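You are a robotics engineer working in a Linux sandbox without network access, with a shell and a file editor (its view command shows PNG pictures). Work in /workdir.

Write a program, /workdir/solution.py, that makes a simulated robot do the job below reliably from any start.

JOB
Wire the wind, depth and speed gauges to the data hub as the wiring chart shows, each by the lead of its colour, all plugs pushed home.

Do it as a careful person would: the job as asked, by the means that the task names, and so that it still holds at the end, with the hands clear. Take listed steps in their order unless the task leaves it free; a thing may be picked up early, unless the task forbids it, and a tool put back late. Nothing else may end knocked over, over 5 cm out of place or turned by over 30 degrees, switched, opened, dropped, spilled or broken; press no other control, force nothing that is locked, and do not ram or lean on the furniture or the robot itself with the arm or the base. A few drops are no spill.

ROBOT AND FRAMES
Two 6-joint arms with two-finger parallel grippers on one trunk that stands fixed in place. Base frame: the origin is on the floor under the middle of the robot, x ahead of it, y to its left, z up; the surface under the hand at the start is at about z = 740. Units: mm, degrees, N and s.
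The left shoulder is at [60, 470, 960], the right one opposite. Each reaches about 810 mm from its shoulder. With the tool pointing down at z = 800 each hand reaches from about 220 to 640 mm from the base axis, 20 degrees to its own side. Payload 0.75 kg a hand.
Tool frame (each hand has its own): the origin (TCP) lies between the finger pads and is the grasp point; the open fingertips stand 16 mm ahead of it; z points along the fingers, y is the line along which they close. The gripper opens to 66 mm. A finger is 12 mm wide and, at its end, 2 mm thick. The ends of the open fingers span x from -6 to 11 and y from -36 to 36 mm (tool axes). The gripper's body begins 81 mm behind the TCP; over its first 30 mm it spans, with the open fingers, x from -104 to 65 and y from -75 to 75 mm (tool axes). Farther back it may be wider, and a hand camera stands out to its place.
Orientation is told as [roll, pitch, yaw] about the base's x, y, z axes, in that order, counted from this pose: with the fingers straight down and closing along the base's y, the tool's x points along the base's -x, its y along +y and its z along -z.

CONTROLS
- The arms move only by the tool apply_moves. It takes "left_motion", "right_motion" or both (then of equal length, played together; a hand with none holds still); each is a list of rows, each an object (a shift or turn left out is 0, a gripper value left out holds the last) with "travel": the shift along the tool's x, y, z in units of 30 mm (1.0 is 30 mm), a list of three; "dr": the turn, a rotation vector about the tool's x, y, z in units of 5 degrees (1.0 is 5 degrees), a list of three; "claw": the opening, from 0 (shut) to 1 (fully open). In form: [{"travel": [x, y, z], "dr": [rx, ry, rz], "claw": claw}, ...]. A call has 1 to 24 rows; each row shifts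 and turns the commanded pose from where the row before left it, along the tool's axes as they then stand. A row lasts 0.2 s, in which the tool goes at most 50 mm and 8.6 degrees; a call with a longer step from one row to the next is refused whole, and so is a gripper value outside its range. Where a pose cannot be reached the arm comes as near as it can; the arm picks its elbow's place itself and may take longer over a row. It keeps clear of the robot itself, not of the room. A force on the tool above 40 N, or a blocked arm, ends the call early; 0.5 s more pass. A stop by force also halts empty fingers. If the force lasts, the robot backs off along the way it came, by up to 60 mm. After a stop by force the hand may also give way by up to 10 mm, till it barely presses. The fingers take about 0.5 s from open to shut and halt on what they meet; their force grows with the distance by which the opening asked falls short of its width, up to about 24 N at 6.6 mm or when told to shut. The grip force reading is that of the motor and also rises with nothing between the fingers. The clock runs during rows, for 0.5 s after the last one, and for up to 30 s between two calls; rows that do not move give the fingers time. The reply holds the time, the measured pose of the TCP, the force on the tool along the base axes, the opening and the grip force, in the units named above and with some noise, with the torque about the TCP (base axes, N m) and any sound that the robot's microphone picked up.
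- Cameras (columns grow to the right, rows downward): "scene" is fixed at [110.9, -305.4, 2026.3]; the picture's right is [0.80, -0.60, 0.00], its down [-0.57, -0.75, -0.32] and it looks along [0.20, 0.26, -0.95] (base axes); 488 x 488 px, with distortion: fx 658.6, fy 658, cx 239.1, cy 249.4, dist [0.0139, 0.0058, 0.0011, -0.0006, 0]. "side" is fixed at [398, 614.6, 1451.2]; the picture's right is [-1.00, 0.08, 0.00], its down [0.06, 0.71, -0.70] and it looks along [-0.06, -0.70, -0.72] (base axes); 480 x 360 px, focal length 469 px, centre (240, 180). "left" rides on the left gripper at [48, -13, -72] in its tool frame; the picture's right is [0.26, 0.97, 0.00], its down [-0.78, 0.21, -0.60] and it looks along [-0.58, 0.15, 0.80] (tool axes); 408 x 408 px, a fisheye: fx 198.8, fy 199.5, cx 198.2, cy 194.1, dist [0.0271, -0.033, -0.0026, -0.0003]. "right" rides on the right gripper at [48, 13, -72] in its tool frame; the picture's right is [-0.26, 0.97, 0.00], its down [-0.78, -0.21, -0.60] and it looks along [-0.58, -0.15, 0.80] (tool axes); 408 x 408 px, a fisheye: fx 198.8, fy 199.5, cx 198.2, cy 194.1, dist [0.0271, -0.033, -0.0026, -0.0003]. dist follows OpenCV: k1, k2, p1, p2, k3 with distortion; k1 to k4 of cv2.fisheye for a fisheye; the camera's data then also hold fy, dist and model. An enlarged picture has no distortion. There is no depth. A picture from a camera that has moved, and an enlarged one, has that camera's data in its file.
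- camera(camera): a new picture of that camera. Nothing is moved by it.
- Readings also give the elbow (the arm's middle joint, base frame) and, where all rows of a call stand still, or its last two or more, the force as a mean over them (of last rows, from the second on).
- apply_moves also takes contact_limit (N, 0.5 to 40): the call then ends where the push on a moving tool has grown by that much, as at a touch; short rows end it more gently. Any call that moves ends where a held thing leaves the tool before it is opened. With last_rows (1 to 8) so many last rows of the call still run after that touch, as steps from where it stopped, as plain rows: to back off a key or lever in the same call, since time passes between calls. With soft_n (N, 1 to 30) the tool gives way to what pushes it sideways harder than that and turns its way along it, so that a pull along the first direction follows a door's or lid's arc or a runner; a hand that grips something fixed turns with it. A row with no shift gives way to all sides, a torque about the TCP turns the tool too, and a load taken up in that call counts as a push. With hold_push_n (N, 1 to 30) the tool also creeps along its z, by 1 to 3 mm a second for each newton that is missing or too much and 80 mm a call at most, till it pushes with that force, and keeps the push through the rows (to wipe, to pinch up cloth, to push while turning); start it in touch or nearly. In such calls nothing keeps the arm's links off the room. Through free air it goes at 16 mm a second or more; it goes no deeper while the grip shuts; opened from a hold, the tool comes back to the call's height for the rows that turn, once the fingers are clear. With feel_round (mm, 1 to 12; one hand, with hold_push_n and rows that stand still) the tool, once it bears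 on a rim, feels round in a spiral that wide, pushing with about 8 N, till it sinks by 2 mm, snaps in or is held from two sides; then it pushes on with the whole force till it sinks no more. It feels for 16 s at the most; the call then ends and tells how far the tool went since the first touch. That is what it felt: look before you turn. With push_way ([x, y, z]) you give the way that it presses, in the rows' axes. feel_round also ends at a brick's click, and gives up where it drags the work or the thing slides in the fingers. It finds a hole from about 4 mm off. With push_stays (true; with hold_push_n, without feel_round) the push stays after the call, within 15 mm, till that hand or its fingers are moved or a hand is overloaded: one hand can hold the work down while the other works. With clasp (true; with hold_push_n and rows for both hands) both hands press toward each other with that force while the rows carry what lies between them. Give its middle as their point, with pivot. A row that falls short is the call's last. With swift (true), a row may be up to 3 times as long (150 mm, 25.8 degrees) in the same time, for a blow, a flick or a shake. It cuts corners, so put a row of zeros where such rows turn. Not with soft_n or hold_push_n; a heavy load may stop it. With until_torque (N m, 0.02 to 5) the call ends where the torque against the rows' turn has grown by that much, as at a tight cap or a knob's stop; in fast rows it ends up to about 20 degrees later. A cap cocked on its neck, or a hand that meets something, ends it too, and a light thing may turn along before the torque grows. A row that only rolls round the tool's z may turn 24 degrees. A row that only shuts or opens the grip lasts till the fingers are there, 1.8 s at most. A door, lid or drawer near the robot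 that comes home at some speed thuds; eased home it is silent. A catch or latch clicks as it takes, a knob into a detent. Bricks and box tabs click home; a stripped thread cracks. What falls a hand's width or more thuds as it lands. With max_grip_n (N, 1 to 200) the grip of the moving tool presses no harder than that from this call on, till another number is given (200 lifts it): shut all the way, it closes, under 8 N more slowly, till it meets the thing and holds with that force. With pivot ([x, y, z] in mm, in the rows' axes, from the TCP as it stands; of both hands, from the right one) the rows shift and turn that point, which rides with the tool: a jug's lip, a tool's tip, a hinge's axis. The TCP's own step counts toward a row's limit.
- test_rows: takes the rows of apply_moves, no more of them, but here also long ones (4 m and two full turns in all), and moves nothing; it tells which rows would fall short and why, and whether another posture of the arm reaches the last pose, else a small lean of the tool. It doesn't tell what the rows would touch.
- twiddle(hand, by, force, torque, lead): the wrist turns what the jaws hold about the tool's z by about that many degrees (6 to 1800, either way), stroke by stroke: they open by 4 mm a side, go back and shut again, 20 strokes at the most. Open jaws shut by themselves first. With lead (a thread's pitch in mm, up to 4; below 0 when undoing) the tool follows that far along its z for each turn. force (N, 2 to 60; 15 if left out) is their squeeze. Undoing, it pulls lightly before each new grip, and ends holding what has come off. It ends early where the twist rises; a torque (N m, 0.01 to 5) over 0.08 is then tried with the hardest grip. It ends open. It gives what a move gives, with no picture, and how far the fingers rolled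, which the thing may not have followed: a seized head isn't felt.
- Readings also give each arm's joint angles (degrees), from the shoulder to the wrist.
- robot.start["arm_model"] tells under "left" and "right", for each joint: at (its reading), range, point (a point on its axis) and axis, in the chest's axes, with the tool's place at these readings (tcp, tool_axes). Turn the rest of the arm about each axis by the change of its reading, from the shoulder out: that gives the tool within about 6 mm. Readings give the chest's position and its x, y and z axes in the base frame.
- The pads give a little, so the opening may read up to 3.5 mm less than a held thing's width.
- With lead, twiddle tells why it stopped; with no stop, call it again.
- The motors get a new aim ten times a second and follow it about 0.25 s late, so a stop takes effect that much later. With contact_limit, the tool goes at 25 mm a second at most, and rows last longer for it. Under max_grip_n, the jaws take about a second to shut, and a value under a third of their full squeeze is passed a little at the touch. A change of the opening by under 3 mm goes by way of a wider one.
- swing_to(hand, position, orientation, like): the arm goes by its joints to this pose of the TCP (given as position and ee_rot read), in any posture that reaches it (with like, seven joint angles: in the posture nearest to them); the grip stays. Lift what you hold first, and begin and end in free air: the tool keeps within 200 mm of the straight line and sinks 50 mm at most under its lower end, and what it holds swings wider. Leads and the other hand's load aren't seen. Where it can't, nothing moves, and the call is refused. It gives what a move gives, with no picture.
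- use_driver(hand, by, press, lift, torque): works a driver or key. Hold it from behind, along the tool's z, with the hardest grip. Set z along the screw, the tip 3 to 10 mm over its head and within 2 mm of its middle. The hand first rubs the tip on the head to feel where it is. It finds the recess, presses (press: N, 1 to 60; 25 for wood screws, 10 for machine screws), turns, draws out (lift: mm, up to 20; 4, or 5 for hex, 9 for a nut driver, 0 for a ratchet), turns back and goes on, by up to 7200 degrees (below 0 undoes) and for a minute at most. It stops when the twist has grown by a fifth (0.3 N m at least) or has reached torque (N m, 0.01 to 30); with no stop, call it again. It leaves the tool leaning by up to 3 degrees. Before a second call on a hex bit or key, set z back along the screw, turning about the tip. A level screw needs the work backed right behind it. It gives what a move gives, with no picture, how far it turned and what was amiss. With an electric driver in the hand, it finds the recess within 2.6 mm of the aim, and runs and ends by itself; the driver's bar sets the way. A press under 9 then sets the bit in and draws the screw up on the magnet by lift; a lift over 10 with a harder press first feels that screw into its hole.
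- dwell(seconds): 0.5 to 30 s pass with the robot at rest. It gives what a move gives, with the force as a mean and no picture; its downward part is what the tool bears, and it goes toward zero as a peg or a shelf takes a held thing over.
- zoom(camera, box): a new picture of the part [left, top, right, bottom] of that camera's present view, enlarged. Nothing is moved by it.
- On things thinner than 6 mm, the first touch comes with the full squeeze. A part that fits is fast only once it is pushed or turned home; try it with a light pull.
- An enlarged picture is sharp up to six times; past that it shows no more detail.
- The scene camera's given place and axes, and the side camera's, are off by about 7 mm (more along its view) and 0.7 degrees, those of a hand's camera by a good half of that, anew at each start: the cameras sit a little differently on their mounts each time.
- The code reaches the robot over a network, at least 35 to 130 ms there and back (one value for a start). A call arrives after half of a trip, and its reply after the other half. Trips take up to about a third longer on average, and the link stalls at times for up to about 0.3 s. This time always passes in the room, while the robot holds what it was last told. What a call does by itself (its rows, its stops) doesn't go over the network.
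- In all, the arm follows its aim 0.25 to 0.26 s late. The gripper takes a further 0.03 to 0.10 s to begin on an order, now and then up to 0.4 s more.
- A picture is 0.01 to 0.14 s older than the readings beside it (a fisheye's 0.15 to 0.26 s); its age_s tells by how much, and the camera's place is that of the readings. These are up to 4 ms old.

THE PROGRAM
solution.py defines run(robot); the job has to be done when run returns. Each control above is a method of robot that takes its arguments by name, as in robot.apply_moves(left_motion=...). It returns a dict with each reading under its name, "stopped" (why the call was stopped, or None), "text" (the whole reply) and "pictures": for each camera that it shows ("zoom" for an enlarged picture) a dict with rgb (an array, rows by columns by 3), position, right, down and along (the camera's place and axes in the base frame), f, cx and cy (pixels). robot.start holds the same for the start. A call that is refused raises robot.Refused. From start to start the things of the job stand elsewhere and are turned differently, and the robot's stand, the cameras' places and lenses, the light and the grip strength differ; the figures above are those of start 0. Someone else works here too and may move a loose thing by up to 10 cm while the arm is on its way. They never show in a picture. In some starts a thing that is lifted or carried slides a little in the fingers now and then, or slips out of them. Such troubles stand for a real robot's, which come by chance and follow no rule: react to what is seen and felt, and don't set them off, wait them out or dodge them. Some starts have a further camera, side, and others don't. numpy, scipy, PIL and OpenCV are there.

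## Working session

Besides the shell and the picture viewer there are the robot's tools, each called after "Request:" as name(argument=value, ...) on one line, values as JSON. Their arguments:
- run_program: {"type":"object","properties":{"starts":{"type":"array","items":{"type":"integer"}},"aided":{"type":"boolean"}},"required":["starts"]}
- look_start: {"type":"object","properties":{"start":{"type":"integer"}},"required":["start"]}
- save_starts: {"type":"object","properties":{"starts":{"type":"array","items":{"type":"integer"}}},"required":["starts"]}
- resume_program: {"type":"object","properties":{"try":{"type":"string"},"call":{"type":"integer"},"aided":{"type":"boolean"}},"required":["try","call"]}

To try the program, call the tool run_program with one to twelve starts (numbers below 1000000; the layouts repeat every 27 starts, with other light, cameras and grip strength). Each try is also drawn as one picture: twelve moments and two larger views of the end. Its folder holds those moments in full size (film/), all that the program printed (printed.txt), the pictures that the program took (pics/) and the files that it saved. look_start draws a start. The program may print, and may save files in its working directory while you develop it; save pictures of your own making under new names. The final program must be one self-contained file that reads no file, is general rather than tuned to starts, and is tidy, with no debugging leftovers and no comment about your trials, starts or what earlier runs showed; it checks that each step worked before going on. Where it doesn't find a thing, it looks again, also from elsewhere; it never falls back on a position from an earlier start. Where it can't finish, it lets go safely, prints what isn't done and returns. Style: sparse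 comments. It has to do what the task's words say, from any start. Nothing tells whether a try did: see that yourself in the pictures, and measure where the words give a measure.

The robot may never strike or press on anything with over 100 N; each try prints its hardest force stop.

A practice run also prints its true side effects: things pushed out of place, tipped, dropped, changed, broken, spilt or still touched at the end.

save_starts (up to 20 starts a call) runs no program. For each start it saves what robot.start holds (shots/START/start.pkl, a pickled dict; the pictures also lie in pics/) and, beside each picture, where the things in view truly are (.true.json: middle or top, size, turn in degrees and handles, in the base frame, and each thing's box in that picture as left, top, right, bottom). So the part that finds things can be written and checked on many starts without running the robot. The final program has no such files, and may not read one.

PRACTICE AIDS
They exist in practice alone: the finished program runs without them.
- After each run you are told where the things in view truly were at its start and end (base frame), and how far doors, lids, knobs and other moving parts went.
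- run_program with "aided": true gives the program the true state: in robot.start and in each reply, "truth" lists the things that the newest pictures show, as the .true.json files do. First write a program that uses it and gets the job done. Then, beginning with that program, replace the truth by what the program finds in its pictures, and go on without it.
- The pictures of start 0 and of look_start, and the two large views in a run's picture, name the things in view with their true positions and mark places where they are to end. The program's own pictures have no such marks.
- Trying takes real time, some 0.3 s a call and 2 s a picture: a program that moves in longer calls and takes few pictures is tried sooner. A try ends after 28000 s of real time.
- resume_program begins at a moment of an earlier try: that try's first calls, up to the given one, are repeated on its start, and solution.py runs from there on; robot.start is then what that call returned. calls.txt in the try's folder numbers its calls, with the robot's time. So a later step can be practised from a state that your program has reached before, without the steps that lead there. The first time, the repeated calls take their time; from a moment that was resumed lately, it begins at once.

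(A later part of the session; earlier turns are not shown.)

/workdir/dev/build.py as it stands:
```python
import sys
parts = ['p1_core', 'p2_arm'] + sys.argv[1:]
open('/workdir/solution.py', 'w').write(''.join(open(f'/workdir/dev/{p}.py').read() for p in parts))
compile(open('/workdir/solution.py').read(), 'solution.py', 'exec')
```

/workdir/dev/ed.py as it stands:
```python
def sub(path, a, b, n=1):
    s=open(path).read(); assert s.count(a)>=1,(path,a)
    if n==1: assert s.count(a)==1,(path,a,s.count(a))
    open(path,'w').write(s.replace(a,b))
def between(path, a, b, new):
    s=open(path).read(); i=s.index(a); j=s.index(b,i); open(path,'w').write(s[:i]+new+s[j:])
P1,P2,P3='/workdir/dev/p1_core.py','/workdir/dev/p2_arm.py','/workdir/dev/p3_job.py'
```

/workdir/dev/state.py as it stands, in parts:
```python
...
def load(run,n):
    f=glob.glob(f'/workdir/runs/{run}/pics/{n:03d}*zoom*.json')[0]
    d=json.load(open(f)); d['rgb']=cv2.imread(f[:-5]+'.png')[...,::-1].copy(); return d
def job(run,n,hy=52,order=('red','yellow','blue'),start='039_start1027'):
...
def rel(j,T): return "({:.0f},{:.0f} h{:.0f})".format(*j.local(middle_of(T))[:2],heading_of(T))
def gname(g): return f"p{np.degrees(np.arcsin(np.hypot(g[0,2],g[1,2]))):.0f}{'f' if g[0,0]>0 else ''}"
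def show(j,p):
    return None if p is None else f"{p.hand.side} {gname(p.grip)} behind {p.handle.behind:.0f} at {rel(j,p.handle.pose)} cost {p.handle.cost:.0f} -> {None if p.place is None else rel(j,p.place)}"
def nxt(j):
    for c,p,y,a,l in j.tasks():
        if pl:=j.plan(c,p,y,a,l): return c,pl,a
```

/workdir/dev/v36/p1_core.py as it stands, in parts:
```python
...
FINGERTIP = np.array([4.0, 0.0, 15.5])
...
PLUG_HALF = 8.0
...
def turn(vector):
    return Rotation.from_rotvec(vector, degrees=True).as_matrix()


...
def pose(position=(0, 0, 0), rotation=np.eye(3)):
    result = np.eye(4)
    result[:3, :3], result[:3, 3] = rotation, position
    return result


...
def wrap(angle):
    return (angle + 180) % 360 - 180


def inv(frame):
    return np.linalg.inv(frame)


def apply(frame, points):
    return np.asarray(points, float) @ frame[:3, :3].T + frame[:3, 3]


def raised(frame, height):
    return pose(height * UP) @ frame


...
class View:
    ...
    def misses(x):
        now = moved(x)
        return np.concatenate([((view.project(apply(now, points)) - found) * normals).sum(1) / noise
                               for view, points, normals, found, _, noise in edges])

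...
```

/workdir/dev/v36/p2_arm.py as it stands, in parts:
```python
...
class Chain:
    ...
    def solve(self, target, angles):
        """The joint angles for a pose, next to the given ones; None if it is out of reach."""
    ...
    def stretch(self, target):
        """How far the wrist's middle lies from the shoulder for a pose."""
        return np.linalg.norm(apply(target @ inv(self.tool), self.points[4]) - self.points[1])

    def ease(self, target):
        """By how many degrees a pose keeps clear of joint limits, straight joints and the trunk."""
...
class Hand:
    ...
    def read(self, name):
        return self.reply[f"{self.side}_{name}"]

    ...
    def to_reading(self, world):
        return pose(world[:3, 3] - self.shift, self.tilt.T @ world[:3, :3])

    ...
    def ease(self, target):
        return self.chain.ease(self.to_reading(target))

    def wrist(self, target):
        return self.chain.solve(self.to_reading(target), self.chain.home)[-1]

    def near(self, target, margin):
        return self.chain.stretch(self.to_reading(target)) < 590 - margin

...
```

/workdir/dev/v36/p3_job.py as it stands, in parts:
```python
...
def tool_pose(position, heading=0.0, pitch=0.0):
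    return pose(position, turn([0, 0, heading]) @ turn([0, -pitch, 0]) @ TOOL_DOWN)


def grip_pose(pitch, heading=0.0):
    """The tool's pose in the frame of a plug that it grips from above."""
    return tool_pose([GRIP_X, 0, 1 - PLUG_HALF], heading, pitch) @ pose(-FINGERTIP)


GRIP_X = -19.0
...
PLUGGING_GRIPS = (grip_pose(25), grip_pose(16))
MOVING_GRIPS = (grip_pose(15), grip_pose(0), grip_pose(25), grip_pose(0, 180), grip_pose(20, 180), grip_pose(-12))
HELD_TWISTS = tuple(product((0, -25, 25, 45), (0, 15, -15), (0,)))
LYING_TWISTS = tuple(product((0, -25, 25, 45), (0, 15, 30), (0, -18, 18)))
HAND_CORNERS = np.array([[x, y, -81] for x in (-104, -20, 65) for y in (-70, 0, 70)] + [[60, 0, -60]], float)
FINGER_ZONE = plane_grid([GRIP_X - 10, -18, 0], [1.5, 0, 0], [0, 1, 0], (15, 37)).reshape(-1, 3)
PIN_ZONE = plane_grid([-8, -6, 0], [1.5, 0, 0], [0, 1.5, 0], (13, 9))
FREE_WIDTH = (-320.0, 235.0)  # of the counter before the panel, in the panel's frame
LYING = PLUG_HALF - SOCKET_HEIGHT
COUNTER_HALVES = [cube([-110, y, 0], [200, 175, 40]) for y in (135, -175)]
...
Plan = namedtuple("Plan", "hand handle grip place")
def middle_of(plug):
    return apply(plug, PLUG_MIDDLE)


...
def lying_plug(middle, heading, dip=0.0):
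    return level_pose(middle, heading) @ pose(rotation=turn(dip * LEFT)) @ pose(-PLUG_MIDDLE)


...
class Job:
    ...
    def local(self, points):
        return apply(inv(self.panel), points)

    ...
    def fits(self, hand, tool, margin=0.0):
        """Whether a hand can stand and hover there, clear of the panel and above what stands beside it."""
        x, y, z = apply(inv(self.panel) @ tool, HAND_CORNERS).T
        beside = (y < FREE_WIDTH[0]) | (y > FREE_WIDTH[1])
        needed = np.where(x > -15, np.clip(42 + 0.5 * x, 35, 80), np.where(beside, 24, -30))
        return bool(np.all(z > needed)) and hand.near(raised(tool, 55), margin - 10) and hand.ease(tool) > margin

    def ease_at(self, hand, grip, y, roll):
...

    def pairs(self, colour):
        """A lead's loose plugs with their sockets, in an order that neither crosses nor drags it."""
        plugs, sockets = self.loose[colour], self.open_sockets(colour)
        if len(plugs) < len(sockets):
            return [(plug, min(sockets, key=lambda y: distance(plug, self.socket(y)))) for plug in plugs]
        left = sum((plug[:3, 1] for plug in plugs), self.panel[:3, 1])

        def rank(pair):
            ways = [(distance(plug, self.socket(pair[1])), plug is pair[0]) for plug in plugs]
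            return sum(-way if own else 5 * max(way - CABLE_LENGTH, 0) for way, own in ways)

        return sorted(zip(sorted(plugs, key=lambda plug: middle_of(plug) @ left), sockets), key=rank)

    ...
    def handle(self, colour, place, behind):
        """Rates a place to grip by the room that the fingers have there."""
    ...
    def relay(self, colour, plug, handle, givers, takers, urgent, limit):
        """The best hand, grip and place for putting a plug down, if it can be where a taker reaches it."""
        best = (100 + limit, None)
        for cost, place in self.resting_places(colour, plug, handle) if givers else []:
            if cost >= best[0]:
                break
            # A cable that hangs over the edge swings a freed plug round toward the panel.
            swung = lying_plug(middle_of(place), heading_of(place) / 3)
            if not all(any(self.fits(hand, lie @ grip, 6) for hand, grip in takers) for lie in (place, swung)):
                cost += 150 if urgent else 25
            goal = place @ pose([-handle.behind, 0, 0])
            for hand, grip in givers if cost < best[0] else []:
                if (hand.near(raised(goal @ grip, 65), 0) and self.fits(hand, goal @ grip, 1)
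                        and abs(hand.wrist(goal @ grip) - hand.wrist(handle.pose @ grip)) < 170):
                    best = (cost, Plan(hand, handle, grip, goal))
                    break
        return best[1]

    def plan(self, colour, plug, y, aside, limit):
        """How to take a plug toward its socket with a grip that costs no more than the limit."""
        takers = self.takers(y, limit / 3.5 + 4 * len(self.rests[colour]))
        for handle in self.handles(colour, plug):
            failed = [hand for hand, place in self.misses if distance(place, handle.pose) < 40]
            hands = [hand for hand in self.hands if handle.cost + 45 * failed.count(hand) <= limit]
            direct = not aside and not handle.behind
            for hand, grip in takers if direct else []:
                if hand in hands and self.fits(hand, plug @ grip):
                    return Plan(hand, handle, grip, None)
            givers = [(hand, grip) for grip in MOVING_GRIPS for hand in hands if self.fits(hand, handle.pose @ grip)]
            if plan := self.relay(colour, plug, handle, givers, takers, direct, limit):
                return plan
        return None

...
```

```bash
cd /workdir && cat > tmp/b.py <<'E'
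exec(open('/workdir/dev/state.py').read())
j=job('045_start1053',216); print(j.panel[:3,3],{c:[rel(j,p) for p in ps] for c,ps in j.loose.items()},list(j.gaps), j.edge)
plug=min(j.loose['blue'],key=lambda p:j.local(middle_of(p))[1])
for hd in j.hands:
    for g in MOVING_GRIPS+PLUGGING_GRIPS[1:]:
        tool=plug@g
        x,y,z=apply(inv(j.panel)@tool,HAND_CORNERS).T
        beside = (y < FREE_WIDTH[0]) | (y > FREE_WIDTH[1])
        needed = np.where(x > -15, np.clip(42 + 0.5 * x, 35, 80), np.where(beside, 24, -30))
        k=(z-needed).argmin()
        print(hd.side,gname(g),f"z {(z-needed).min():.0f} at ({x[k]:.0f},{y[k]:.0f},{z[k]:.0f})",'stretch',round(hd.chain.stretch(hd.to_reading(raised(tool,55)))),'ease',round(hd.ease(tool),1), hd.chain.solve(hd.to_reading(tool),hd.chain.home))
E
python3 tmp/b.py; ls runs/045_start1053/pics | sed -n 1,12p
```

```text
[522.1  53.6 782. ] {'red': [], 'yellow': [], 'blue': ['(-62,-291 h23)', '(-211,-152 h68)']} [55.0, -137.5, -55.0, -237.5] -283.7499999999999
left p15 z -7 at (-132,-320,17) stretch 810 ease -90.0 None
left p0 z -18 at (62,-315,56) stretch 815 ease -90.0 None
left p25 z -20 at (-141,-324,4) stretch 808 ease -90.0 None
left p0f z -1 at (-13,-271,35) stretch 814 ease -90.0 None
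left p20f z -36 at (46,-322,29) stretch 825 ease -90.0 None
left p12 z -49 at (79,-309,31) stretch 822 ease -90.0 None
left p16 z -8 at (-133,-321,16) stretch 810 ease -90.0 None
right p15 z -7 at (-132,-320,17) stretch 412 ease 5.9 [ 31.   33.3 106.1  -4.9  25.9  12.5]
right p0 z -18 at (62,-315,56) stretch 468 ease 26.2 [30.  39.8 91.   0.  49.3  7.3]
right p25 z -20 at (-141,-324,4) stretch 376 ease -9.7 [ 31.8  31.1 114.7 -22.1  10.3  30.1]
right p0f z -1 at (-13,-271,35) stretch 460 ease -90.0 None
right p20f z -36 at (46,-322,29) stretch 532 ease -90.0 None
right p12 z -49 at (79,-309,31) stretch 511 ease 18.6 [29.4 47.4 76.8  1.5 67.8  6. ]
right p16 z -8 at (-133,-321,16) stretch 409 ease 4.3 [ 31.1  33.  107.   -5.6  24.3  13.2]
000_left.json
000_left.png
000_right.json
000_right.png
000_scene.json
000_scene.png
000_side.json
000_side.png
004_zoom.json
004_zoom.png
005_zoom.json
005_zoom.png
```

```bash
cd /workdir && ls runs/045_start1053 runs/045_start1053/film; ls runs/045_start1053/pics | grep -E '^21[67]'
```

```text
runs/045_start1053:
calls.txt
film
film.png
pics
printed.txt
solution.py

runs/045_start1053/film:
00_0s.png
01_46s.png
02_75s.png
03_115s.png
04_152s.png
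05_213s.png
06_269s.png
07_372s.png
08_467s.png
09_646s.png
10_765s.png
11_888s.png
216_zoom.json
216_zoom.png
217_zoom.json
217_zoom.png
```

View /workdir/runs/045_start1053/pics/217_zoom.png

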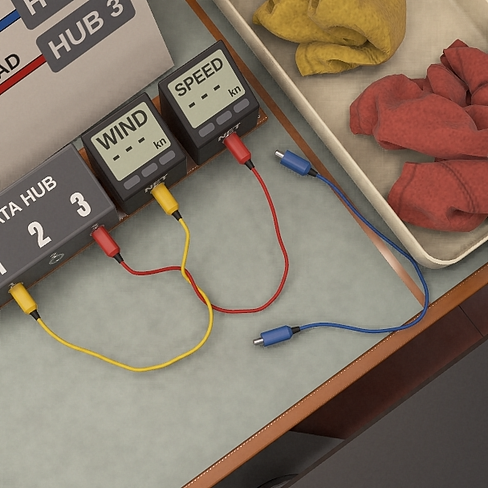

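View /workdir/runs/045_start1053/film.png

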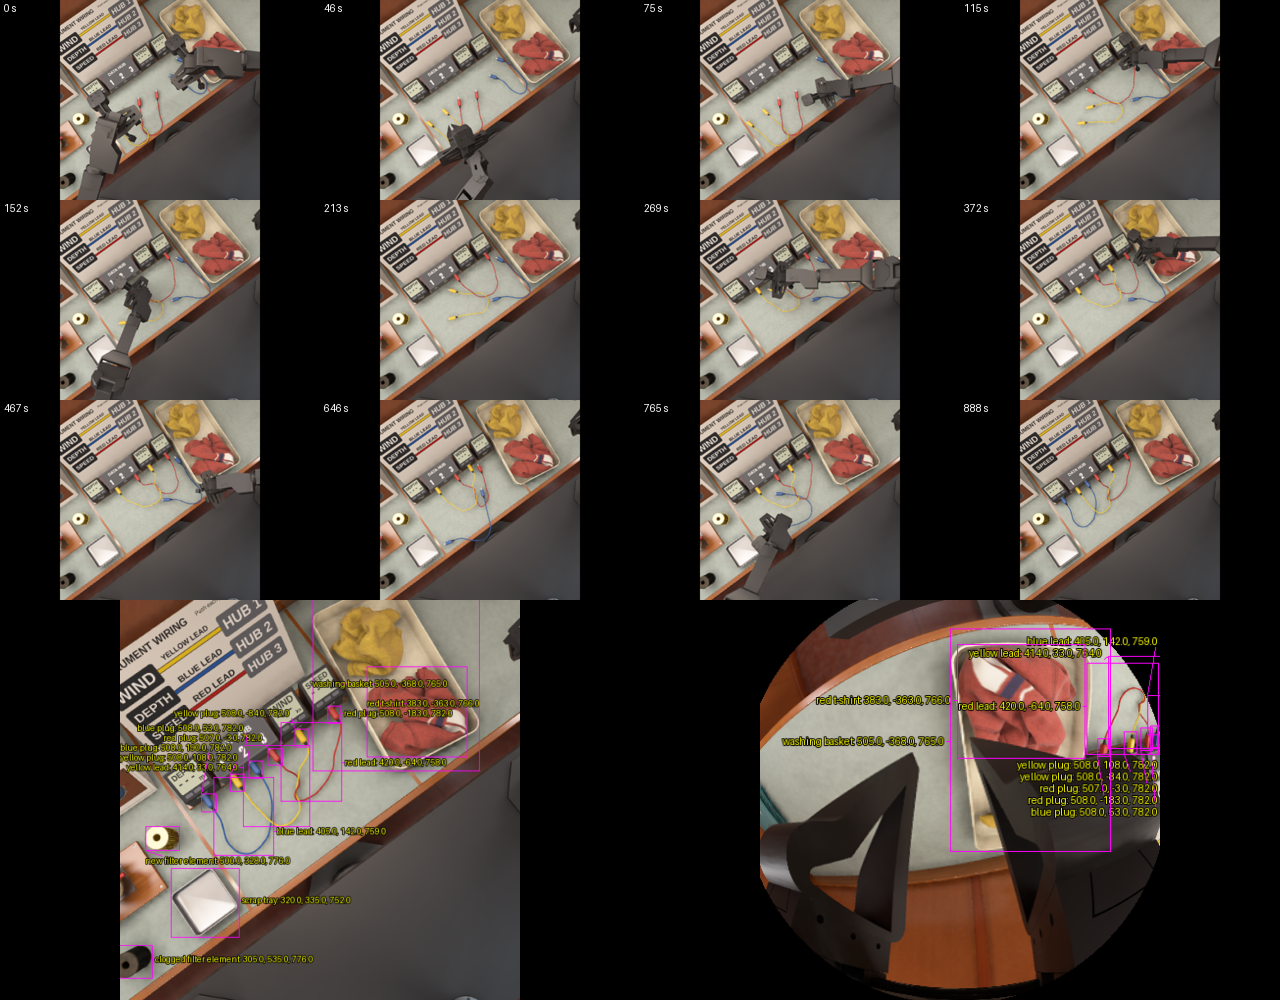

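```bash
cd /workdir && ls shots | tr '\n' ' '; python3 - <<'E'
import json,glob
d=json.load(open('/workdir/shots/0/pics/000_scene.true.json')) if glob.glob('/workdir/shots/0/pics/000_scene.true.json') else None
import os
print(os.listdir('/workdir/shots/0'), os.listdir('/workdir/shots/0/pics'))
print(json.dumps(d)[:2500])
E
grep -n "APPROACH_OPENING =\|PLUG_HALF =\|FINGERTIP =\|SOCKET_HEIGHT =\|CABLE_HALF =\|PLUG_MIDDLE =\|SLEEVE_END =" dev/p1_core.py
```

```text
0 1 10 100 101 102 103 104 105 106 107 108 109 11 110 111 112 113 114 115 116 117 118 119 12 120 121 122 123 124 125 126 127 128 129 13 130 131 132 133 134 135 136 137 138 139 14 140 141 142 143 144 145 146 147 148 149 15 150 151 152 153 154 155 156 157 158 159 16 160 161 162 163 164 165 166 167 168 169 17 170 171 172 173 174 175 176 177 178 179 18 180 181 182 183 184 185 186 187 188 189 19 190 191 192 193 194 195 196 197 198 199 2 20 200 201 202 203 204 205 206 207 208 209 21 210 211 212 213 214 215 216 217 218 219 22 220 221 222 223 224 225 226 227 228 229 23 230 231 232 233 234 235 236 237 238 239 24 240 241 242 243 244 245 246 247 248 249 25 250 251 252 253 254 255 256 257 258 259 26 3 4 5 6 7 8 9 ['start.pkl', 'pics'] ['000_scene.png', '000_left.json', '000_left.png', '000_side.true.json', '000_scene.json', '000_scene.true.json', '000_right.true.json', '000_right.png', '000_left.true.json', '000_side.json', '000_right.json', '000_side.png']
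{"time_s": 0.0, "things": [{"name": "yellow lead", "centre": [297.0, 165.0, 744.0], "corners": [[239.0, 185.0, 743.0], [245.0, 120.0, 747.0], [384.0, 135.0, 748.0], [381.0, 230.0, 748.0]], "top_z": 748.0, "box": [149, 182, 220, 258]}, {"name": "yellow plug", "centre": [406.0, 237.0, 748.0], "size": [16.0, 16.0, 55.0], "yaw": -74.0, "tilt": 90, "foot_top_z": [740.0, 756.0], "box": [192, 171, 208, 184]}, {"name": "yellow plug", "centre": [409.0, 141.0, 748.0], "size": [16.0, 16.0, 55.0], "yaw": -77.0, "tilt": 90, "foot_top_z": [740.0, 756.0], "box": [219, 195, 237, 216]}, {"name": "red lead", "centre": [295.0, 62.0, 744.0], "corners": [[233.0, 55.0, 742.0], [364.0, -21.0, 748.0], [384.0, 71.0, 748.0], [262.0, 121.0, 743.0]], "top_z": 748.0, "box": [173, 236, 257, 290]}, {"name": "red plug", "centre": [407.0, 59.0, 748.0], "size": [16.0, 16.0, 55.0], "yaw": -118.0, "tilt": 90, "foot_top_z": [740.0, 756.0], "box": [237, 230, 259, 240]}, {"name": "red plug", "centre": [386.0, -33.0, 748.0], "size": [16.0, 16.0, 55.0], "yaw": -118.0, "tilt": 90, "foot_top_z": [740.0, 756.0]}, {"name": "blue lead", "centre": [332.0, -235.0, 743.0], "corners": [[261.0, -218.0, 742.0], [287.0, -274.0, 742.0], [441.0, -252.0, 748.0], [390.0, -170.0, 748.0]], "top_z": 748.0, "box": [306, 327, 361, 401]}, {"name": "blue plug", "centre": [412.0, -157.0, 748.0], "size": [16.0, 16.0, 55.0], "yaw": -58.0, "tilt": 90, "foot_top_z": [740.0, 756.0], "box": [312, 310, 324, 328]}, {"name": "blue plug", "centre": [462.0, -238.0, 748.0], "size": [16.0, 16.0, 55.0], "yaw": -58.0, "tilt": 90, "foot_top_z": [740.0, 756.0], "box": [358, 319, 371, 345]}, {"name": "scrap tray", "centre": [320.0, 335.0, 752.0], "size": [120.0, 120.0, 25.0], "yaw": -90.0, "tilt": 0, "foot_top_z": [740.0, 765.0], "box": [104, 130, 178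, 196]}, {"name": "new filter element", "centre": [500.0, 328.0, 776.0], "size": [54.0, 54.0, 72.0], "yaw": -90.0, "tilt": 0, "foot_top_z": [740.0, 812.0], "box": [199, 112, 224, 132]}, {"name": "red t-shirt", "centre": [365.0, -409.0, 767.0], "corners": [[275.0, -486.0, 754.0], [471.0, -480.0, 755.0], [481.0, -330.0, 748.0], [317.0, -308.0, 750.0]], "top_z": 815.0, "own_corners": [[393.0, -422.0, 746.0], [404.0, -399.0, 746.0], [354.0, -317.0, 745.0], [458.0, -485.0, 745.0]], "lies_open": 0.25, "neck": [351.0, -453.0, 745.0], "box": [328, 363, 453, 500]}, {"name": "washing basket", "centre": [488.0, -398.0, 765.0], "size": [244.0, 456.0, 50.0], "yaw": -90.0, "tilt": 0, "foot_top_z": [740.0,
19:FINGERTIP = np.array([4.0, 0.0, 15.5])
21:APPROACH_OPENING = 28.0
29:SOCKET_HEIGHT = 42.0
44:PLUG_MIDDLE = np.array([-17.0, 0.0, 0.0])
45:PLUG_HALF = 8.0
48:SLEEVE_END = np.array([-45.0, 0.0, 0.0])
51:CABLE_HALF = 2.0
```

```bash
cd /workdir && python3 - <<'E'
import sys; sys.path.insert(0,'dev')
from ed import *
sub(P3,'''def grip_pose(pitch, heading=0.0):
    """The tool's pose in the frame of a plug that it grips from above."""
    return tool_pose([GRIP_X, 0, 1 - PLUG_HALF], heading, pitch) @ pose(-FINGERTIP)
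''','''def grip_pose(pitch, heading=0.0, lean=0.0):
    """The tool's pose in the frame of a plug that it grips from above."""
    tips = tool_pose([GRIP_X, 0, 1 - PLUG_HALF + abs(lean) / 8], heading, pitch)
    return pose(rotation=turn([lean, 0, 0])) @ tips @ pose(-FINGERTIP)
''')
sub(P3,'''MOVING_GRIPS = (grip_pose(15), grip_pose(0), grip_pose(25), grip_pose(0, 180), grip_pose(20, 180), grip_pose(-12))
''','''MOVING_GRIPS = [grip_pose(*way) for way in ((15, 0), (0, 0), (8, 0), (25, 0), (0, 180), (20, 180), (-12, 0))]
LEANING_GRIPS = [grip_pose(pitch, heading, lean) for heading in (0, 180) for pitch in (12, 0) for lean in (-15, 15)]
''')
sub(P3,'''FINGER_ZONE = plane''','''FINGER_CORNERS = np.array([[4, side * y, z] for side in (-1, 1) for y, z in ((17, 15), (36, -33))], float)
FINGER_ZONE = plane''')
sub(P3,'''FREE_WIDTH = (-320.0, 235.0)  # of the counter before the panel, in the panel's frame
''','''FREE_WIDTH = (-326.0, 235.0)  # of the counter before the panel, in the panel's frame
''')
sub(P3,'''        return bool(np.all(z > needed)) and hand.near(raised(tool, 55), margin - 10) and hand.ease(tool) > margin
''','''        x, y, _ = apply(inv(self.panel) @ tool, FINGER_CORNERS).T
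        room = min(np.min(z - needed), -8 - x.max(), y.min() - FREE_WIDTH[0], FREE_WIDTH[1] + 40 - y.max())
        return room > margin and hand.near(raised(tool, 55), margin - 10) and hand.ease(tool) > margin
''')
sub(P3,'''                if hand in hands and self.fits(hand, plug @ grip):
                    return Plan(hand, handle, grip, None)
            givers = [(hand, grip) for grip in MOVING_GRIPS for hand in hands if self.fits(hand, handle.pose @ grip)]
''','''                if hand in hands and self.fits(hand, plug @ grip, 2 * failed.count(hand)):
                    return Plan(hand, handle, grip, None)
            grips = MOVING_GRIPS + LEANING_GRIPS * (not handle.behind)
            givers = [(hand, grip) for grip in grips for hand in hands if self.fits(hand, handle.pose @ grip)]
            givers.sort(key=lambda giver: not self.fits(giver[0], handle.pose @ giver[1], 2 + 2 * len(failed)))
''')
E
cat > tmp/b.py <<'E'
exec(open('/workdir/dev/state.py').read())
def gname(g):
    for k,h in enumerate(MOVING_GRIPS+LEANING_GRIPS+list(PLUGGING_GRIPS)):
        if np.allclose(g,h): return ['p15','p0','p8','p25','f0','f20','p-12','p12l-','p12l+','p0l-','p0l+','f12l-','f12l+','f0l-','f0l+','P25','P16'][k]
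def room(j,hd,tool):
    m=[m for m in range(-20,21) if j.fits(hd,tool,m)]
    return max(m) if m else None
for run,n in (('045_start1053',216),('045_start1054',495)):
    j=job(run,n); print(j.panel[:3,3],{c:[rel(j,p) for p in ps] for c,ps in j.loose.items()},list(j.gaps), j.edge)
    plug=min(j.loose['blue'],key=lambda p:j.local(middle_of(p))[1])
    print([(hd.side[0],gname(g),r) for hd in j.hands for g in MOVING_GRIPS+LEANING_GRIPS if (r:=room(j,hd,plug@g)) is not None])
    for k in range(12):
        r=nxt(j)
        if not r: print('none'); break
        print(r[0],show(j,r[1]),r[2]); j.misses.append((r[1].hand,r[1].handle.pose))
E
time python3 tmp/b.py
```

```text
[522.1  53.6 782. ] {'red': [], 'yellow': [], 'blue': ['(-62,-291 h23)', '(-211,-152 h68)']} [55.0, -137.5, -55.0, -237.5] -283.7499999999999
[('r', 'p15', -5), ('r', 'p0', -18), ('r', 'p8', -2), ('r', 'p25', -10), ('r', 'p12l-', 8), ('r', 'p12l+', -13), ('r', 'p0l-', -7), ('r', 'f0l+', -20)]
blue right p12l- behind 0 at (-62,-291 h23) cost 0 -> (-120,-40 h30) False
blue right p12l- behind 0 at (-62,-291 h23) cost 0 -> (-120,-40 h30) False
blue right p8 behind 231 at (-283,-309 h-49) cost 58 -> (-258,2 h-56) False
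blue right f0 behind 281 at (-282,-262 h-115) cost 64 -> (-256,-1 h-56) False
blue right p15 behind 0 at (-211,-152 h68) cost 0 -> (-210,-40 h75) False
blue right p15 behind 0 at (-211,-152 h68) cost 0 -> (-210,-40 h75) False
blue left f12l- behind 0 at (-211,-152 h68) cost 0 -> (-210,-40 h75) False
blue left f12l- behind 0 at (-211,-152 h68) cost 0 -> (-210,-40 h75) False
blue right p0 behind 41 at (-226,-191 h68) cost 35 -> (-241,-260 h75) False
blue right p0 behind 91 at (-258,-228 h44) cost 41 -> (-304,-278 h54) False
blue right p12l- behind 0 at (-62,-291 h23) cost 0 -> (-70,-190 h0) False
blue right p12l- behind 0 at (-62,-291 h23) cost 0 -> (-70,-190 h0) False
[511.4  38.4 782. ] {'red': [], 'yellow': [], 'blue': ['(-46,140 h91)']} [55.0, -137.5, 0.0, -55.0, -237.5] -286.25
[('l', 'p15', -18), ('l', 'p0', 1), ('l', 'p8', -8), ('l', 'f0', 1), ('l', 'p12l-', 14), ('l', 'p0l-', 12), ('l', 'f12l-', 4), ('l', 'f0l-', 14)]
blue left p12l- behind 0 at (-46,140 h91) cost 0 -> (-90,200 h91) False
blue left p12l- behind 0 at (-46,140 h91) cost 0 -> (-90,200 h91) False
blue left p12l- behind 0 at (-46,140 h91) cost 0 -> (-90,200 h91) False
blue left p12l- behind 0 at (-46,140 h91) cost 0 -> (-90,200 h91) False
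blue left p12l- behind 0 at (-46,140 h91) cost 0 -> (-90,200 h91) False
blue left p12l- behind 0 at (-46,140 h91) cost 0 -> (-90,200 h91) False
blue left p12l- behind 0 at (-46,140 h91) cost 0 -> (-90,200 h91) False
blue left p0 behind 0 at (-46,140 h91) cost 0 -> (-90,200 h91) False
blue left p0 behind 0 at (-46,140 h91) cost 0 -> (-90,200 h91) False
none
real	0m10.628s
user	0m10.649s
sys	0m0.140s
```

```bash
cd /workdir && cat > tmp/c.py <<'E'
exec(open('/workdir/dev/state.py').read())
j=job('045_start1053',216)
ALL=MOVING_GRIPS+LEANING_GRIPS
names=['p15','p0','p8','p25','f0','f20','p-12','p12l-','p12l+','p0l-','p0l+','f12l-','f12l+','f0l-','f0l+']
def room(hd,tool):
    best=None
    for m in (-4,0,4,8,12):
        if j.fits(hd,tool,m): best=m
        else: break
    return best
for L in range(27):
    plugs={}; by=None
    for s in [L]+[k for k in range(100,260) if k%27==L]:
        for f in glob.glob(f'/workdir/shots/{s}/pics/*.true.json'):
            for t in json.load(open(f))['things']:
                if t['name'].endswith('plug'): plugs[(t['name'][0],round(t['centre'][0]/8),round(t['centre'][1]/8))]=t
                if t['name']=='washing basket': by=t['centre'][1]
    j.panel=pose([525,by+450,782]); out=[]; seen=[]
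    for k,t in plugs.items():
        if any(np.linalg.norm(np.subtract(t['centre'],c))<12 for c in seen): continue
        seen.append(t['centre'])
        p=lying_plug(np.array(t['centre'],float),wrap(t['yaw']+90))
        d=max((room(hd,p@g) or -9) if room(hd,p@g) is not None else -9 for hd in j.hands for g in PLUGGING_GRIPS)
        rs=[(r,hd.side[0]+names[i]) for i,g in enumerate(ALL) for hd in j.hands if (r:=room(hd,p@g)) is not None]
        n=sum(r>=8 for r,_ in rs)
        if n<3: out.append(f"{k[0]}{rel(j,p)} direct {d} good {[x for x in rs if x[0]>=4]}")
    print(L,len(seen),out)
E
time python3 tmp/c.py
```

```text
0 6 ["b(-63,-290 h32) direct -9 good [(8, 'rp12l-'), (4, 'rp0l-')]"]
1 6 ["y(-62,149 h-16) direct 8 good [(8, 'lp15'), (4, 'lp8'), (12, 'lp12l+')]"]
2 6 ["b(-46,-127 h-2) direct 12 good [(12, 'rp15'), (12, 'rp25')]", "b(-49,-223 h-2) direct 12 good [(12, 'rp15'), (4, 'rp8'), (8, 'rp25')]"]
3 6 ["b(-73,-284 h24) direct -9 good [(4, 'rp8'), (12, 'rp12l-')]"]
4 6 ["y(-79,177 h-19) direct -9 good [(12, 'lp8'), (12, 'lp12l+')]"]
5 6 ["y(-95,158 h-9) direct 4 good [(4, 'lp15'), (12, 'lp8'), (12, 'lp12l+')]", "r(-55,-118 h32) direct 12 good [(12, 'rp15'), (4, 'rp25'), (8, 'rp12l-')]"]
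6 6 ["y(-59,197 h-32) direct -9 good [(8, 'lp12l+')]"]
7 6 ["y(-81,205 h-13) direct -9 good [(12, 'lp8'), (12, 'lp12l+')]"]
8 6 []
9 6 ["r(-84,-117 h35) direct 12 good [(12, 'rp15'), (4, 'rp8'), (8, 'rp25'), (4, 'lp12l-'), (4, 'rp12l-'), (4, 'lp0l-'), (4, 'lf12l-'), (4, 'lf0l-')]"]
10 6 []
11 6 []
12 6 []
13 6 ["b(-51,-139 h-39) direct 4 good [(4, 'lp25'), (8, 'rp12l+'), (12, 'rf0l+')]"]
14 6 []
15 6 ["r(-76,-26 h6) direct 12 good [(8, 'rp15'), (4, 'rp8'), (12, 'rp25'), (4, 'lp12l-'), (4, 'rp12l+')]"]
16 6 []
17 6 ["r(-49,-50 h29) direct -4 good [(12, 'lp12l-')]"]
18 6 []
19 6 ["y(-57,32 h7) direct 12 good [(12, 'lp15'), (4, 'lp8'), (12, 'lp25'), (4, 'lp12l-')]"]
20 6 []
21 6 []
22 6 []
23 6 ["r(-49,-104 h9) direct 12 good [(8, 'rp15'), (12, 'rp25')]"]
24 6 ["y(-95,179 h-11) direct -9 good [(4, 'lp15'), (12, 'lp8'), (12, 'lp12l+')]"]
25 6 ["r(-79,-71 h30) direct 12 good [(12, 'rp15'), (4, 'rp8'), (12, 'rp25'), (4, 'lp12l-'), (4, 'rp12l-'), (4, 'lp0l-'), (4, 'lf0l-')]"]
26 6 []
real	0m11.247s
user	0m11.121s
sys	0m0.088s
```

```bash
cd /workdir && python3 - <<'E'
import sys; sys.path.insert(0,'dev')
from ed import *
sub(P3,'''            grips = MOVING_GRIPS + LEANING_GRIPS * (not handle.behind)
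            givers = [(hand, grip) for grip in grips for hand in hands if self.fits(hand, handle.pose @ grip)]
            givers.sort(key=lambda giver: not self.fits(giver[0], handle.pose @ giver[1], 2 + 2 * len(failed)))
''','''            givers = self.givers(hands, handle, 3 + 2 * len(failed))
''')
sub(P3,'''    def pairs(self, colour):
''','''    def givers(self, hands, handle, margin):
        """The hands and grips that can take up a handle, as (cost, hand, grip), the best first."""
        grips = MOVING_GRIPS + ([] if handle.behind else LEANING_GRIPS)
        options = [(rank + (0 if self.fits(hand, handle.pose @ grip, margin) else 25), hand, grip)
                   for (rank, grip), hand in product(enumerate(grips), hands) if self.fits(hand, handle.pose @ grip)]
        return sorted(options, key=lambda option: option[0])

    def pairs(self, colour):
''')
sub(P3,'''            for hand, grip in givers if cost < best[0] else []:
                if (hand.near(raised(goal @ grip, 65), 0) and self.fits(hand, goal @ grip, 1)
                        and abs(hand.wrist(goal @ grip) - hand.wrist(handle.pose @ grip)) < 170):
                    best = (cost, Plan(hand, handle, grip, goal))
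                    break
''','''            for extra, hand, grip in givers:
                if (cost + extra < best[0] and hand.near(raised(goal @ grip, 65), 0) and self.fits(hand, goal @ grip, 1)
                        and abs(hand.wrist(goal @ grip) - hand.wrist(handle.pose @ grip)) < 170):
                    best = (cost + extra, Plan(hand, handle, grip, goal))
''')
sub(P3,'''        """Whether a hand can stand and hover there, clear of the panel and above what stands beside it."""''',
'''        """Whether a hand can stand and hover there, clear of the panel and of what stands beside it."""''')
E
time python3 tmp/b.py; cat dev/wrap.py | head -120
```

```text
[522.1  53.6 782. ] {'red': [], 'yellow': [], 'blue': ['(-62,-291 h23)', '(-211,-152 h68)']} [55.0, -137.5, -55.0, -237.5] -283.7499999999999
[('r', 'p15', -5), ('r', 'p0', -18), ('r', 'p8', -2), ('r', 'p25', -10), ('r', 'p12l-', 8), ('r', 'p12l+', -13), ('r', 'p0l-', -7), ('r', 'f0l+', -20)]
blue right p12l- behind 0 at (-62,-291 h23) cost 0 -> (-120,-40 h30) False
blue right p12l- behind 0 at (-62,-291 h23) cost 0 -> (-120,-40 h30) False
blue right p15 behind 231 at (-283,-309 h-49) cost 58 -> (-259,-59 h-50) False
blue right f0 behind 281 at (-282,-262 h-115) cost 64 -> (-256,-1 h-56) False
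blue right p15 behind 0 at (-211,-152 h68) cost 0 -> (-210,-40 h75) False
blue right p0 behind 0 at (-211,-152 h68) cost 0 -> (-210,-40 h75) False
blue left f12l- behind 0 at (-211,-152 h68) cost 0 -> (-210,-40 h75) False
blue left f20 behind 0 at (-211,-152 h68) cost 0 -> (-210,-40 h75) False
blue right p0 behind 41 at (-226,-191 h68) cost 35 -> (-241,-260 h75) False
blue right p0 behind 91 at (-258,-228 h44) cost 41 -> (-304,-278 h54) False
blue right p12l- behind 0 at (-62,-291 h23) cost 0 -> (-70,-190 h0) False
blue right p12l- behind 0 at (-62,-291 h23) cost 0 -> (-70,-190 h0) False
[511.4  38.4 782. ] {'red': [], 'yellow': [], 'blue': ['(-46,140 h91)']} [55.0, -137.5, 0.0, -55.0, -237.5] -286.25
[('l', 'p15', -18), ('l', 'p0', 1), ('l', 'p8', -8), ('l', 'f0', 1), ('l', 'p12l-', 14), ('l', 'p0l-', 12), ('l', 'f12l-', 4), ('l', 'f0l-', 14)]
blue left p12l- behind 0 at (-46,140 h91) cost 0 -> (-90,200 h91) False
blue left p12l- behind 0 at (-46,140 h91) cost 0 -> (-90,200 h91) False
blue left p12l- behind 0 at (-46,140 h91) cost 0 -> (-90,200 h91) False
blue left p12l- behind 0 at (-46,140 h91) cost 0 -> (-90,200 h91) False
blue left p12l- behind 0 at (-46,140 h91) cost 0 -> (-90,200 h91) False
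blue left p12l- behind 0 at (-46,140 h91) cost 0 -> (-90,200 h91) False
blue left p0 behind 0 at (-46,140 h91) cost 0 -> (-90,200 h91) False
blue left p0 behind 0 at (-46,140 h91) cost 0 -> (-90,200 h91) False
blue left p0 behind 0 at (-46,140 h91) cost 0 -> (-90,200 h91) False
none


# ================================================================ DEV WRAPPER
import pickle as _pk, os as _os, time as _time, traceback as _tb, functools as _ft
np.set_printoptions(suppress=True, linewidth=220, precision=1)
_N = [0]; _STATE = {'t': 0, 'calls': 0, 'truth': None}
_os.makedirs('dbg', exist_ok=True)
def _save(tag, obj):
    _N[0] += 1
    _pk.dump(obj, open(f'dbg/{_N[0]:04d}_{tag}.pkl', 'wb'))
    return _N[0]
def say(*a):
    with open('log.txt', 'a') as f: print(f"[{_STATE['calls']:3d} {_STATE['t']:4.0f}]", *a, file=f)
def fp(T): return f"{T[:3,3]} r{turn_vector(T[:3,:3])}"
def truth_plugs():
    return [(t['name'][0], t['centre'], round(wrap(t['yaw'] + 90)), t['tilt']) for t in (_STATE['truth'] or []) if 'plug' in t['name']]
class _Rec:
    def __init__(s, robot): s._r = robot; s.start = robot.start; s.Refused = robot.Refused; s.f = open('calls.pkl', 'wb'); _pk.dump(dict(robot.start), open('start.pkl', 'wb'))
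    def __getattr__(s, name):
        def call(**kw):
            r = getattr(s._r, name)(**kw)
            _STATE['calls'] += 1; _STATE['t'] = r.get('time', _STATE['t']) or _STATE['t']
            if r.get('truth'): _STATE['truth'] = r['truth']
            _pk.dump((name, kw, r), s.f); s.f.flush()
            for l in (r.get('text') or '').split('\n'):
                if 'sound' in l.lower() or 'heard' in l.lower(): say('   SOUND', l)
            if r.get('stopped'): say('   STOP', r['stopped'])
            return r
        return call
_fit0 = fit_shape
def fit_shape(frame, pivot, spread, pictures, outline, reaches, least_step):
    out, marks = _fit0(frame, pivot, spread, pictures, outline, reaches, least_step)
    _N[0] += 1
    if _STATE.get('mute'): return out, marks
    for k, ((view, _), (pts, hits)) in enumerate(zip(pictures, marks)):
        im = np.ascontiguousarray(np.uint8(np.clip(view.rgb[..., ::-1], 0, 255)))
        im = cv2.resize(im, None, fx=1.5, fy=1.5)
        for u, h in zip(view.project(apply(out, pts)), hits):
            if np.all(np.abs(u) < 2000): cv2.circle(im, tuple(int(v) for v in ((u + .5) * 1.5 - .5).round()), 1, (0, 255, 0) if h else (255, 0, 255), -1)
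        if view.eye[2] < 1300: im = im[::-1, ::-1]
        cv2.imwrite(f"dbg/{_STATE['calls']:03d}_{_N[0]:03d}_{outline.__name__[:-8]}{k}.jpg", im, [1, 88])
    return out, marks
def _trace(cls, name, show=lambda r, *a, **k: r):
    f = getattr(cls, name)
    @_ft.wraps(f)
    def g(*a, **k):
        try: r = f(*a, **k)
        except Trouble as e:
            say(name, 'TROUBLE', e); _STATE['troubles'] = _STATE.get('troubles', 0) + 1; raise
        say(name, show(r, *a, **k))
        return r
    setattr(cls, name, g)
_trace(Hand, 'find_fingertips', lambda r, h, *a: f"{h.side} {r} {h.mount_shift}")
real	0m22.715s
user	0m22.764s
sys	0m0.148s
```

```bash
cd /workdir && cat dev/wrap2.py dev/brief.sh dev/faults.py
```

```text
_rel = lambda j, T: "({:.0f},{:.0f} h{:.0f})".format(*j.local(middle_of(T))[:2], heading_of(T))
_trace(Job, 'find_panel', lambda r, j: fp(r))
def _px(j, p):
    return tuple(int(v) for v in (((p - j.top.grid[0, 0]) @ j.top.frame[:3, :2]) / j.top.CELL).round()[::-1])
def _draw(j, marks=()):
    im = np.ascontiguousarray(np.uint8(np.clip(j.top.rgb[..., ::-1] * 180, 0, 255)))
    for p, col in [(p, (0, 255, 0)) for ps in j.loose.values() for p in ps] + list(marks):
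        cv2.arrowedLine(im, _px(j, apply(p, [-35, 0, 0])), _px(j, apply(p, [10, 0, 0])), col, 1, tipLength=0.2)
    cv2.imwrite(f"dbg/top{_STATE['top']:03d}.png", im[::-1, ::-1])
def _sv(r, j):
    _STATE['top'] = _STATE['calls']; _draw(j)
    return ' '.join(c[0] + ':' + ''.join(_rel(j, p) for p in ps) for c, ps in sorted(j.loose.items()) if ps) + f" gaps { {y: round(float(g), 1) for y, g in j.gaps.items()} } z{j.top.eyes[0, 2]:.0f} {r}" + (" PROUD" if not all(map(j.is_home, j.gaps)) else '')
_trace(Job, 'take_stock', lambda r, j, v: _sv(r, j))
_g0 = Job.gap
def _g(j, v, y):
    r = _g0(j, v, y); _STATE.setdefault('gaps', {})[y] = r; return r
Job.gap = _g
_trace(Job, 'read_chart', lambda r, j: f"{r} " + ('OK' if r == _W else 'WRONG CHART'))
_W = {55.0: "yellow", -137.5: "yellow", 0.0: "blue", 137.5: "blue", -55.0: "red", -237.5: "red"}
_trace(Hand, 'look_down', lambda r, h, *a: f"{h.side} eye {r.eye} was {(h.pose @ pose(h.mount_shift) @ h.mount)[:3, 3]}")
_trace(Hand, 'find_sockets', lambda r, h, *a: f"{h.side} {r} shift {h.shift} tilt {turn_vector(h.tilt)}")
_rw0 = read_wiring
def read_wiring(view, panel):
    try: return _rw0(view, panel)
    except Trouble as e:
        say('read_wiring TROUBLE', e); raise
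_fd0 = fit_displays
def fit_displays(*a):
    r = _fd0(*a); say('   displays', round(r[1], 2), fp(r[0])); return r
def _gp(g): return f"pitch {np.degrees(np.arcsin(np.hypot(g[0,2], g[1,2]))):.0f}{' flip' if g[0,0] > 0 else ''}"
def _pl(r, j, c, p, y, aside, limit):
    if r is None: return f"NONE {c} {_rel(j, p)} -> {y} {aside} {limit}"
    h = r[1]
    _draw(j, [(h.pose, (255, 0, 255))] + ([(r[3], (255, 255, 255))] if r[3] is not None else []))
    return f"{c} {_rel(j, p)} -> {y}: {r[0].side} {_gp(r[2])} " + ('ASIDE ' if aside else '') + (f'CABLE{h.behind:.0f} ' if h.behind else '') + (f'cost {h.cost:.0f} open {h.opening:.0f} ' if h.cost else '') + (f"RELAY to {_rel(j, r[3])}" if r[3] is not None else f"roll {j.roll_for(r[0], r[2], y)}")
_trace(Job, 'plan', _pl)
_trace(Job, 'locate', lambda r, j, h, c, p, g: f"{middle_of(r) - middle_of(p)} {wrap(heading_of(r) - heading_of(p)):.0f}")
_trace(Job, 'pick', lambda r, j, h, *a: f"width {h.width}")
def _sr(h, y, share):
    j = _STATE['job']
    return f"ring {share:.2f} tip {j.pin_tip(h, j.socket(y))} apex {apply(inv(j.held), FINGERTIP)} pitch {np.degrees(np.arcsin(j.held[2,0])):.1f} shift {h.shift} tilt {turn_vector(h.tilt)}"
_si0 = Job.sight
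def _si(j, h, y):
    _STATE['y'] = y
    try: return _si0(j, h, y)
    except Trouble as e: say('sight TROUBLE', e); raise
Job.sight = _si
_fq0 = Hand.fit_panel
def _fq(h, *a):
    _STATE['mute'] = bool(_STATE.get('tries'))
    r = _fq0(h, *a); _STATE['mute'] = False
    if _STATE.get('tries') is not None: _STATE['tries'].append(r[1][_STATE['y']])
    return r
Hand.fit_panel = _fq
_sg0 = Hand.sight_ring
def _sg(h, p, v, y):
    _STATE['tries'] = t = []
    r = _sg0(h, p, v, y); _STATE['tries'] = None
    say('sight', _sr(h, y, max(t)), f"MULTI first {t[0]:.2f} n {len(t)}" if len(t) > 1 else '')
    return r
Hand.sight_ring = _sg
_sp0 = Hand.sight_panel
def _sp(h, *a):
    r = _sp0(h, *a)
    if len(a[1]) == 2: say('sight', _sr(h, _STATE['y'], r[_STATE['y']]))
    return r
Hand.sight_panel = _sp
_trace(Job, 'enter', lambda r, j, h, s, a: f"{r} {a} {j.pin_tip(h, s)}")
_trace(Job, 'push_home', lambda r, j, h, s: f"{r} {j.pin_tip(h, s)}")
_trace(Job, 'hidden_plug', lambda r, j, c: f"{c} {[_rel(j, p) for p in r]}")
_mv0 = Hand.move
def _mv(h, *t, **k):
    _mv0(h, *t, **k)
    j = _STATE.get('job')
    if j is not None and j.held is not None and k.get('step', 24) <= 3:
        tip = j.local(apply(h.pose @ j.held, [PIN_LENGTH, 0, 0])); y = min(SOCKETS, key=lambda y: abs(y - tip[1]))
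        say('      tip', tip - [0, y, 0], 'push' if 'way' in k else '', k.get('force', ''), h.read('ft_force'))
Hand.move = _mv
_in0 = Job.__init__
def _in(j, r): _in0(j, r); _STATE['job'] = j
Job.__init__ = _in
for _n in ('seek_ring', 'put_down', 'plug_in', 'recover', 'push_again', 'prepare'): _trace(Job, _n, lambda *a: '')
_fp0 = fit_plug
def fit_plug(*a):
    _STATE['mute'] = a[0].eye[2] > 1050 or bool(_STATE.get('first'))
    r = _fp0(*a)
    if _STATE.get('first') == 0: _STATE['first'] = r
    _STATE['mute'] = False
    return r
_fa0 = fit_askew_plug
def fit_askew_plug(view, colour, frame, spread, twists):
    _STATE['first'] = 0
    r = _fa0(view, colour, frame, spread, twists)
    f, _STATE['first'] = _STATE['first'], None
    if r[1] != f[1]: say('   ASKEW', 'held' if twists is HELD_TWISTS else 'lying', round(f[1], 2), '->', round(r[1], 2), 'moved', apply(inv(f[0]), middle_of(r[0])) - PLUG_MIDDLE, 'turned', turn_vector((inv(f[0]) @ r[0])[:3, :3]))
    if r[1] < 0.65: say('   low plug share', round(r[1], 2))
    return r
_run0 = run
def run(robot):
    robot = _Rec(robot)
    try: _run0(robot)
    finally:
        say('END'); print('calls', _STATE['calls'], 'troubles', _STATE.get('troubles', 0))
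_pn0 = Hand.panorama
def _pn(h):
    v = _pn0(h); d = dict(v.__dict__); d['rgb'] = np.float16(d['rgb']); _save('pano', (d, _STATE['job'].panel)); return v
if _os.environ.get('PANO'): Hand.panorama = _pn

_fr0 = Job.free_pin
def _fr(j, *a):
    n = _STATE['calls']; _fr0(j, *a)
    if _STATE['calls'] > n: say('   DRAWN back')
Job.free_pin = _fr

_trace(Job, 'hoist', lambda r, j, h, g: f"HOIST {j.local(h.pose[:3, 3])}")
_st0 = Job.step
def _st(j):
    if _STATE['calls'] > _STATE.get("cap", 900): raise Trouble('dev cap on calls')
    return _st0(j)
Job.step = _st
_trace(Job, 'locate_cable', lambda r, j, h, c, p, g: f"CABLE seen {apply(inv(p), apply(r, [GRIP_X, 0, 0])) - [GRIP_X, 0, 0]} {wrap(heading_of(r) - heading_of(p)):.0f}")
#!/bin/bash
# brief log of a run
grep -E "plan|TROUBLE|STOP|PROUD|pop|thud|hidden_plug|WRONG|recover|low plug|ASKEW|False|push_again|END|FAULT|seek_ring|MULTI|retreat|HOIST|DRAWN" runs/$1/log.txt | cut -c1-170


# ================================================================ FAULTS
_rng = np.random.default_rng()
_F = {'push': 0, 'line': 0, 'hide': 0, 'rec': 0, 'pick': 0}
_when = dict(zip(('half', 'shift', 'drop'), _rng.permutation(5)[:3] + 1))
_ph0 = Job.push_home
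def _ph(j, hand, socket):
    if not _F.get('again'):
        _F['push'] += 1
        if _F['push'] == _when['half']:
            say('FAULT half pushed')
            hand.move(j.aim(socket, 7), step=1.0, rest=3, way=socket[:3, 0], force=3)
            hand.move(hand.pose, rest=2)
            return True
    return _ph0(j, hand, socket)
Job.push_home = _ph
_pa0 = Job.push_again
def _pa(j, *a):
    _F['again'] = True
    try: return _pa0(j, *a)
    finally: _F['again'] = False
Job.push_again = _pa
_pi0 = Job.plug_in
def _pi(j, hand, y, grip):
    _F['line'] += 1
    if _F['line'] == _when['shift']:
        d = _rng.choice([-1, 1]) * 13
        e = _rng.uniform(-6, 6); say('FAULT shift', d, e); hand.correct(pose([0, d, e]))
    if _F['line'] == _when['drop']:
        say('FAULT drop')
        j.carry(hand, j.socket(y, j.roll_for(hand, grip, y)) @ pose([-STAND_OFF - PIN_LENGTH, 0, 0]))
        hand.grip(24); hand.grip(0)
        _F['rec'] = 1
    return _pi0(j, hand, y, grip)
Job.plug_in = _pi
_rc0 = Job.recover
def _rc(j, hand):
    if _F['rec'] == 1:
        _F['rec'] = 2; say('FAULT recover'); raise Trouble('injected')
    return _rc0(j, hand)
Job.recover = _rc
_lp0 = Job.loose_plugs
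def _lp(j, colour):
    if len(j.gaps) == 5 and j.anchors(colour) and _F['hide'] < len(j.misses) + 99 and not _F.get('hidden'):
        say('FAULT hide', colour); return []
    return _lp0(j, colour)
Job.loose_plugs = _lp
_hp0 = Job.hidden_plug
def _hp(j, c):
    _F['hidden'] = True
    return _hp0(j, c)
Job.hidden_plug = _hp

_trace(Hand, 'retreat', lambda r, h, *a: f"{h.pose[:3, 3]}")
```

```bash
cd /workdir && python3 - <<'E'
import sys; sys.path.insert(0,'dev')
from ed import *
sub('dev/wrap2.py','''{' flip' if g[0,0] > 0 else ''}"''','''{' flip' if g[0,0] > 0 else ''}{' LEAN' if abs(g[1,2]) > 0.1 else ''}"''')
E
python3 dev/build.py p3_job wrap wrap2 && python3 -m py_compile solution.py
```

```text
(no output)
```

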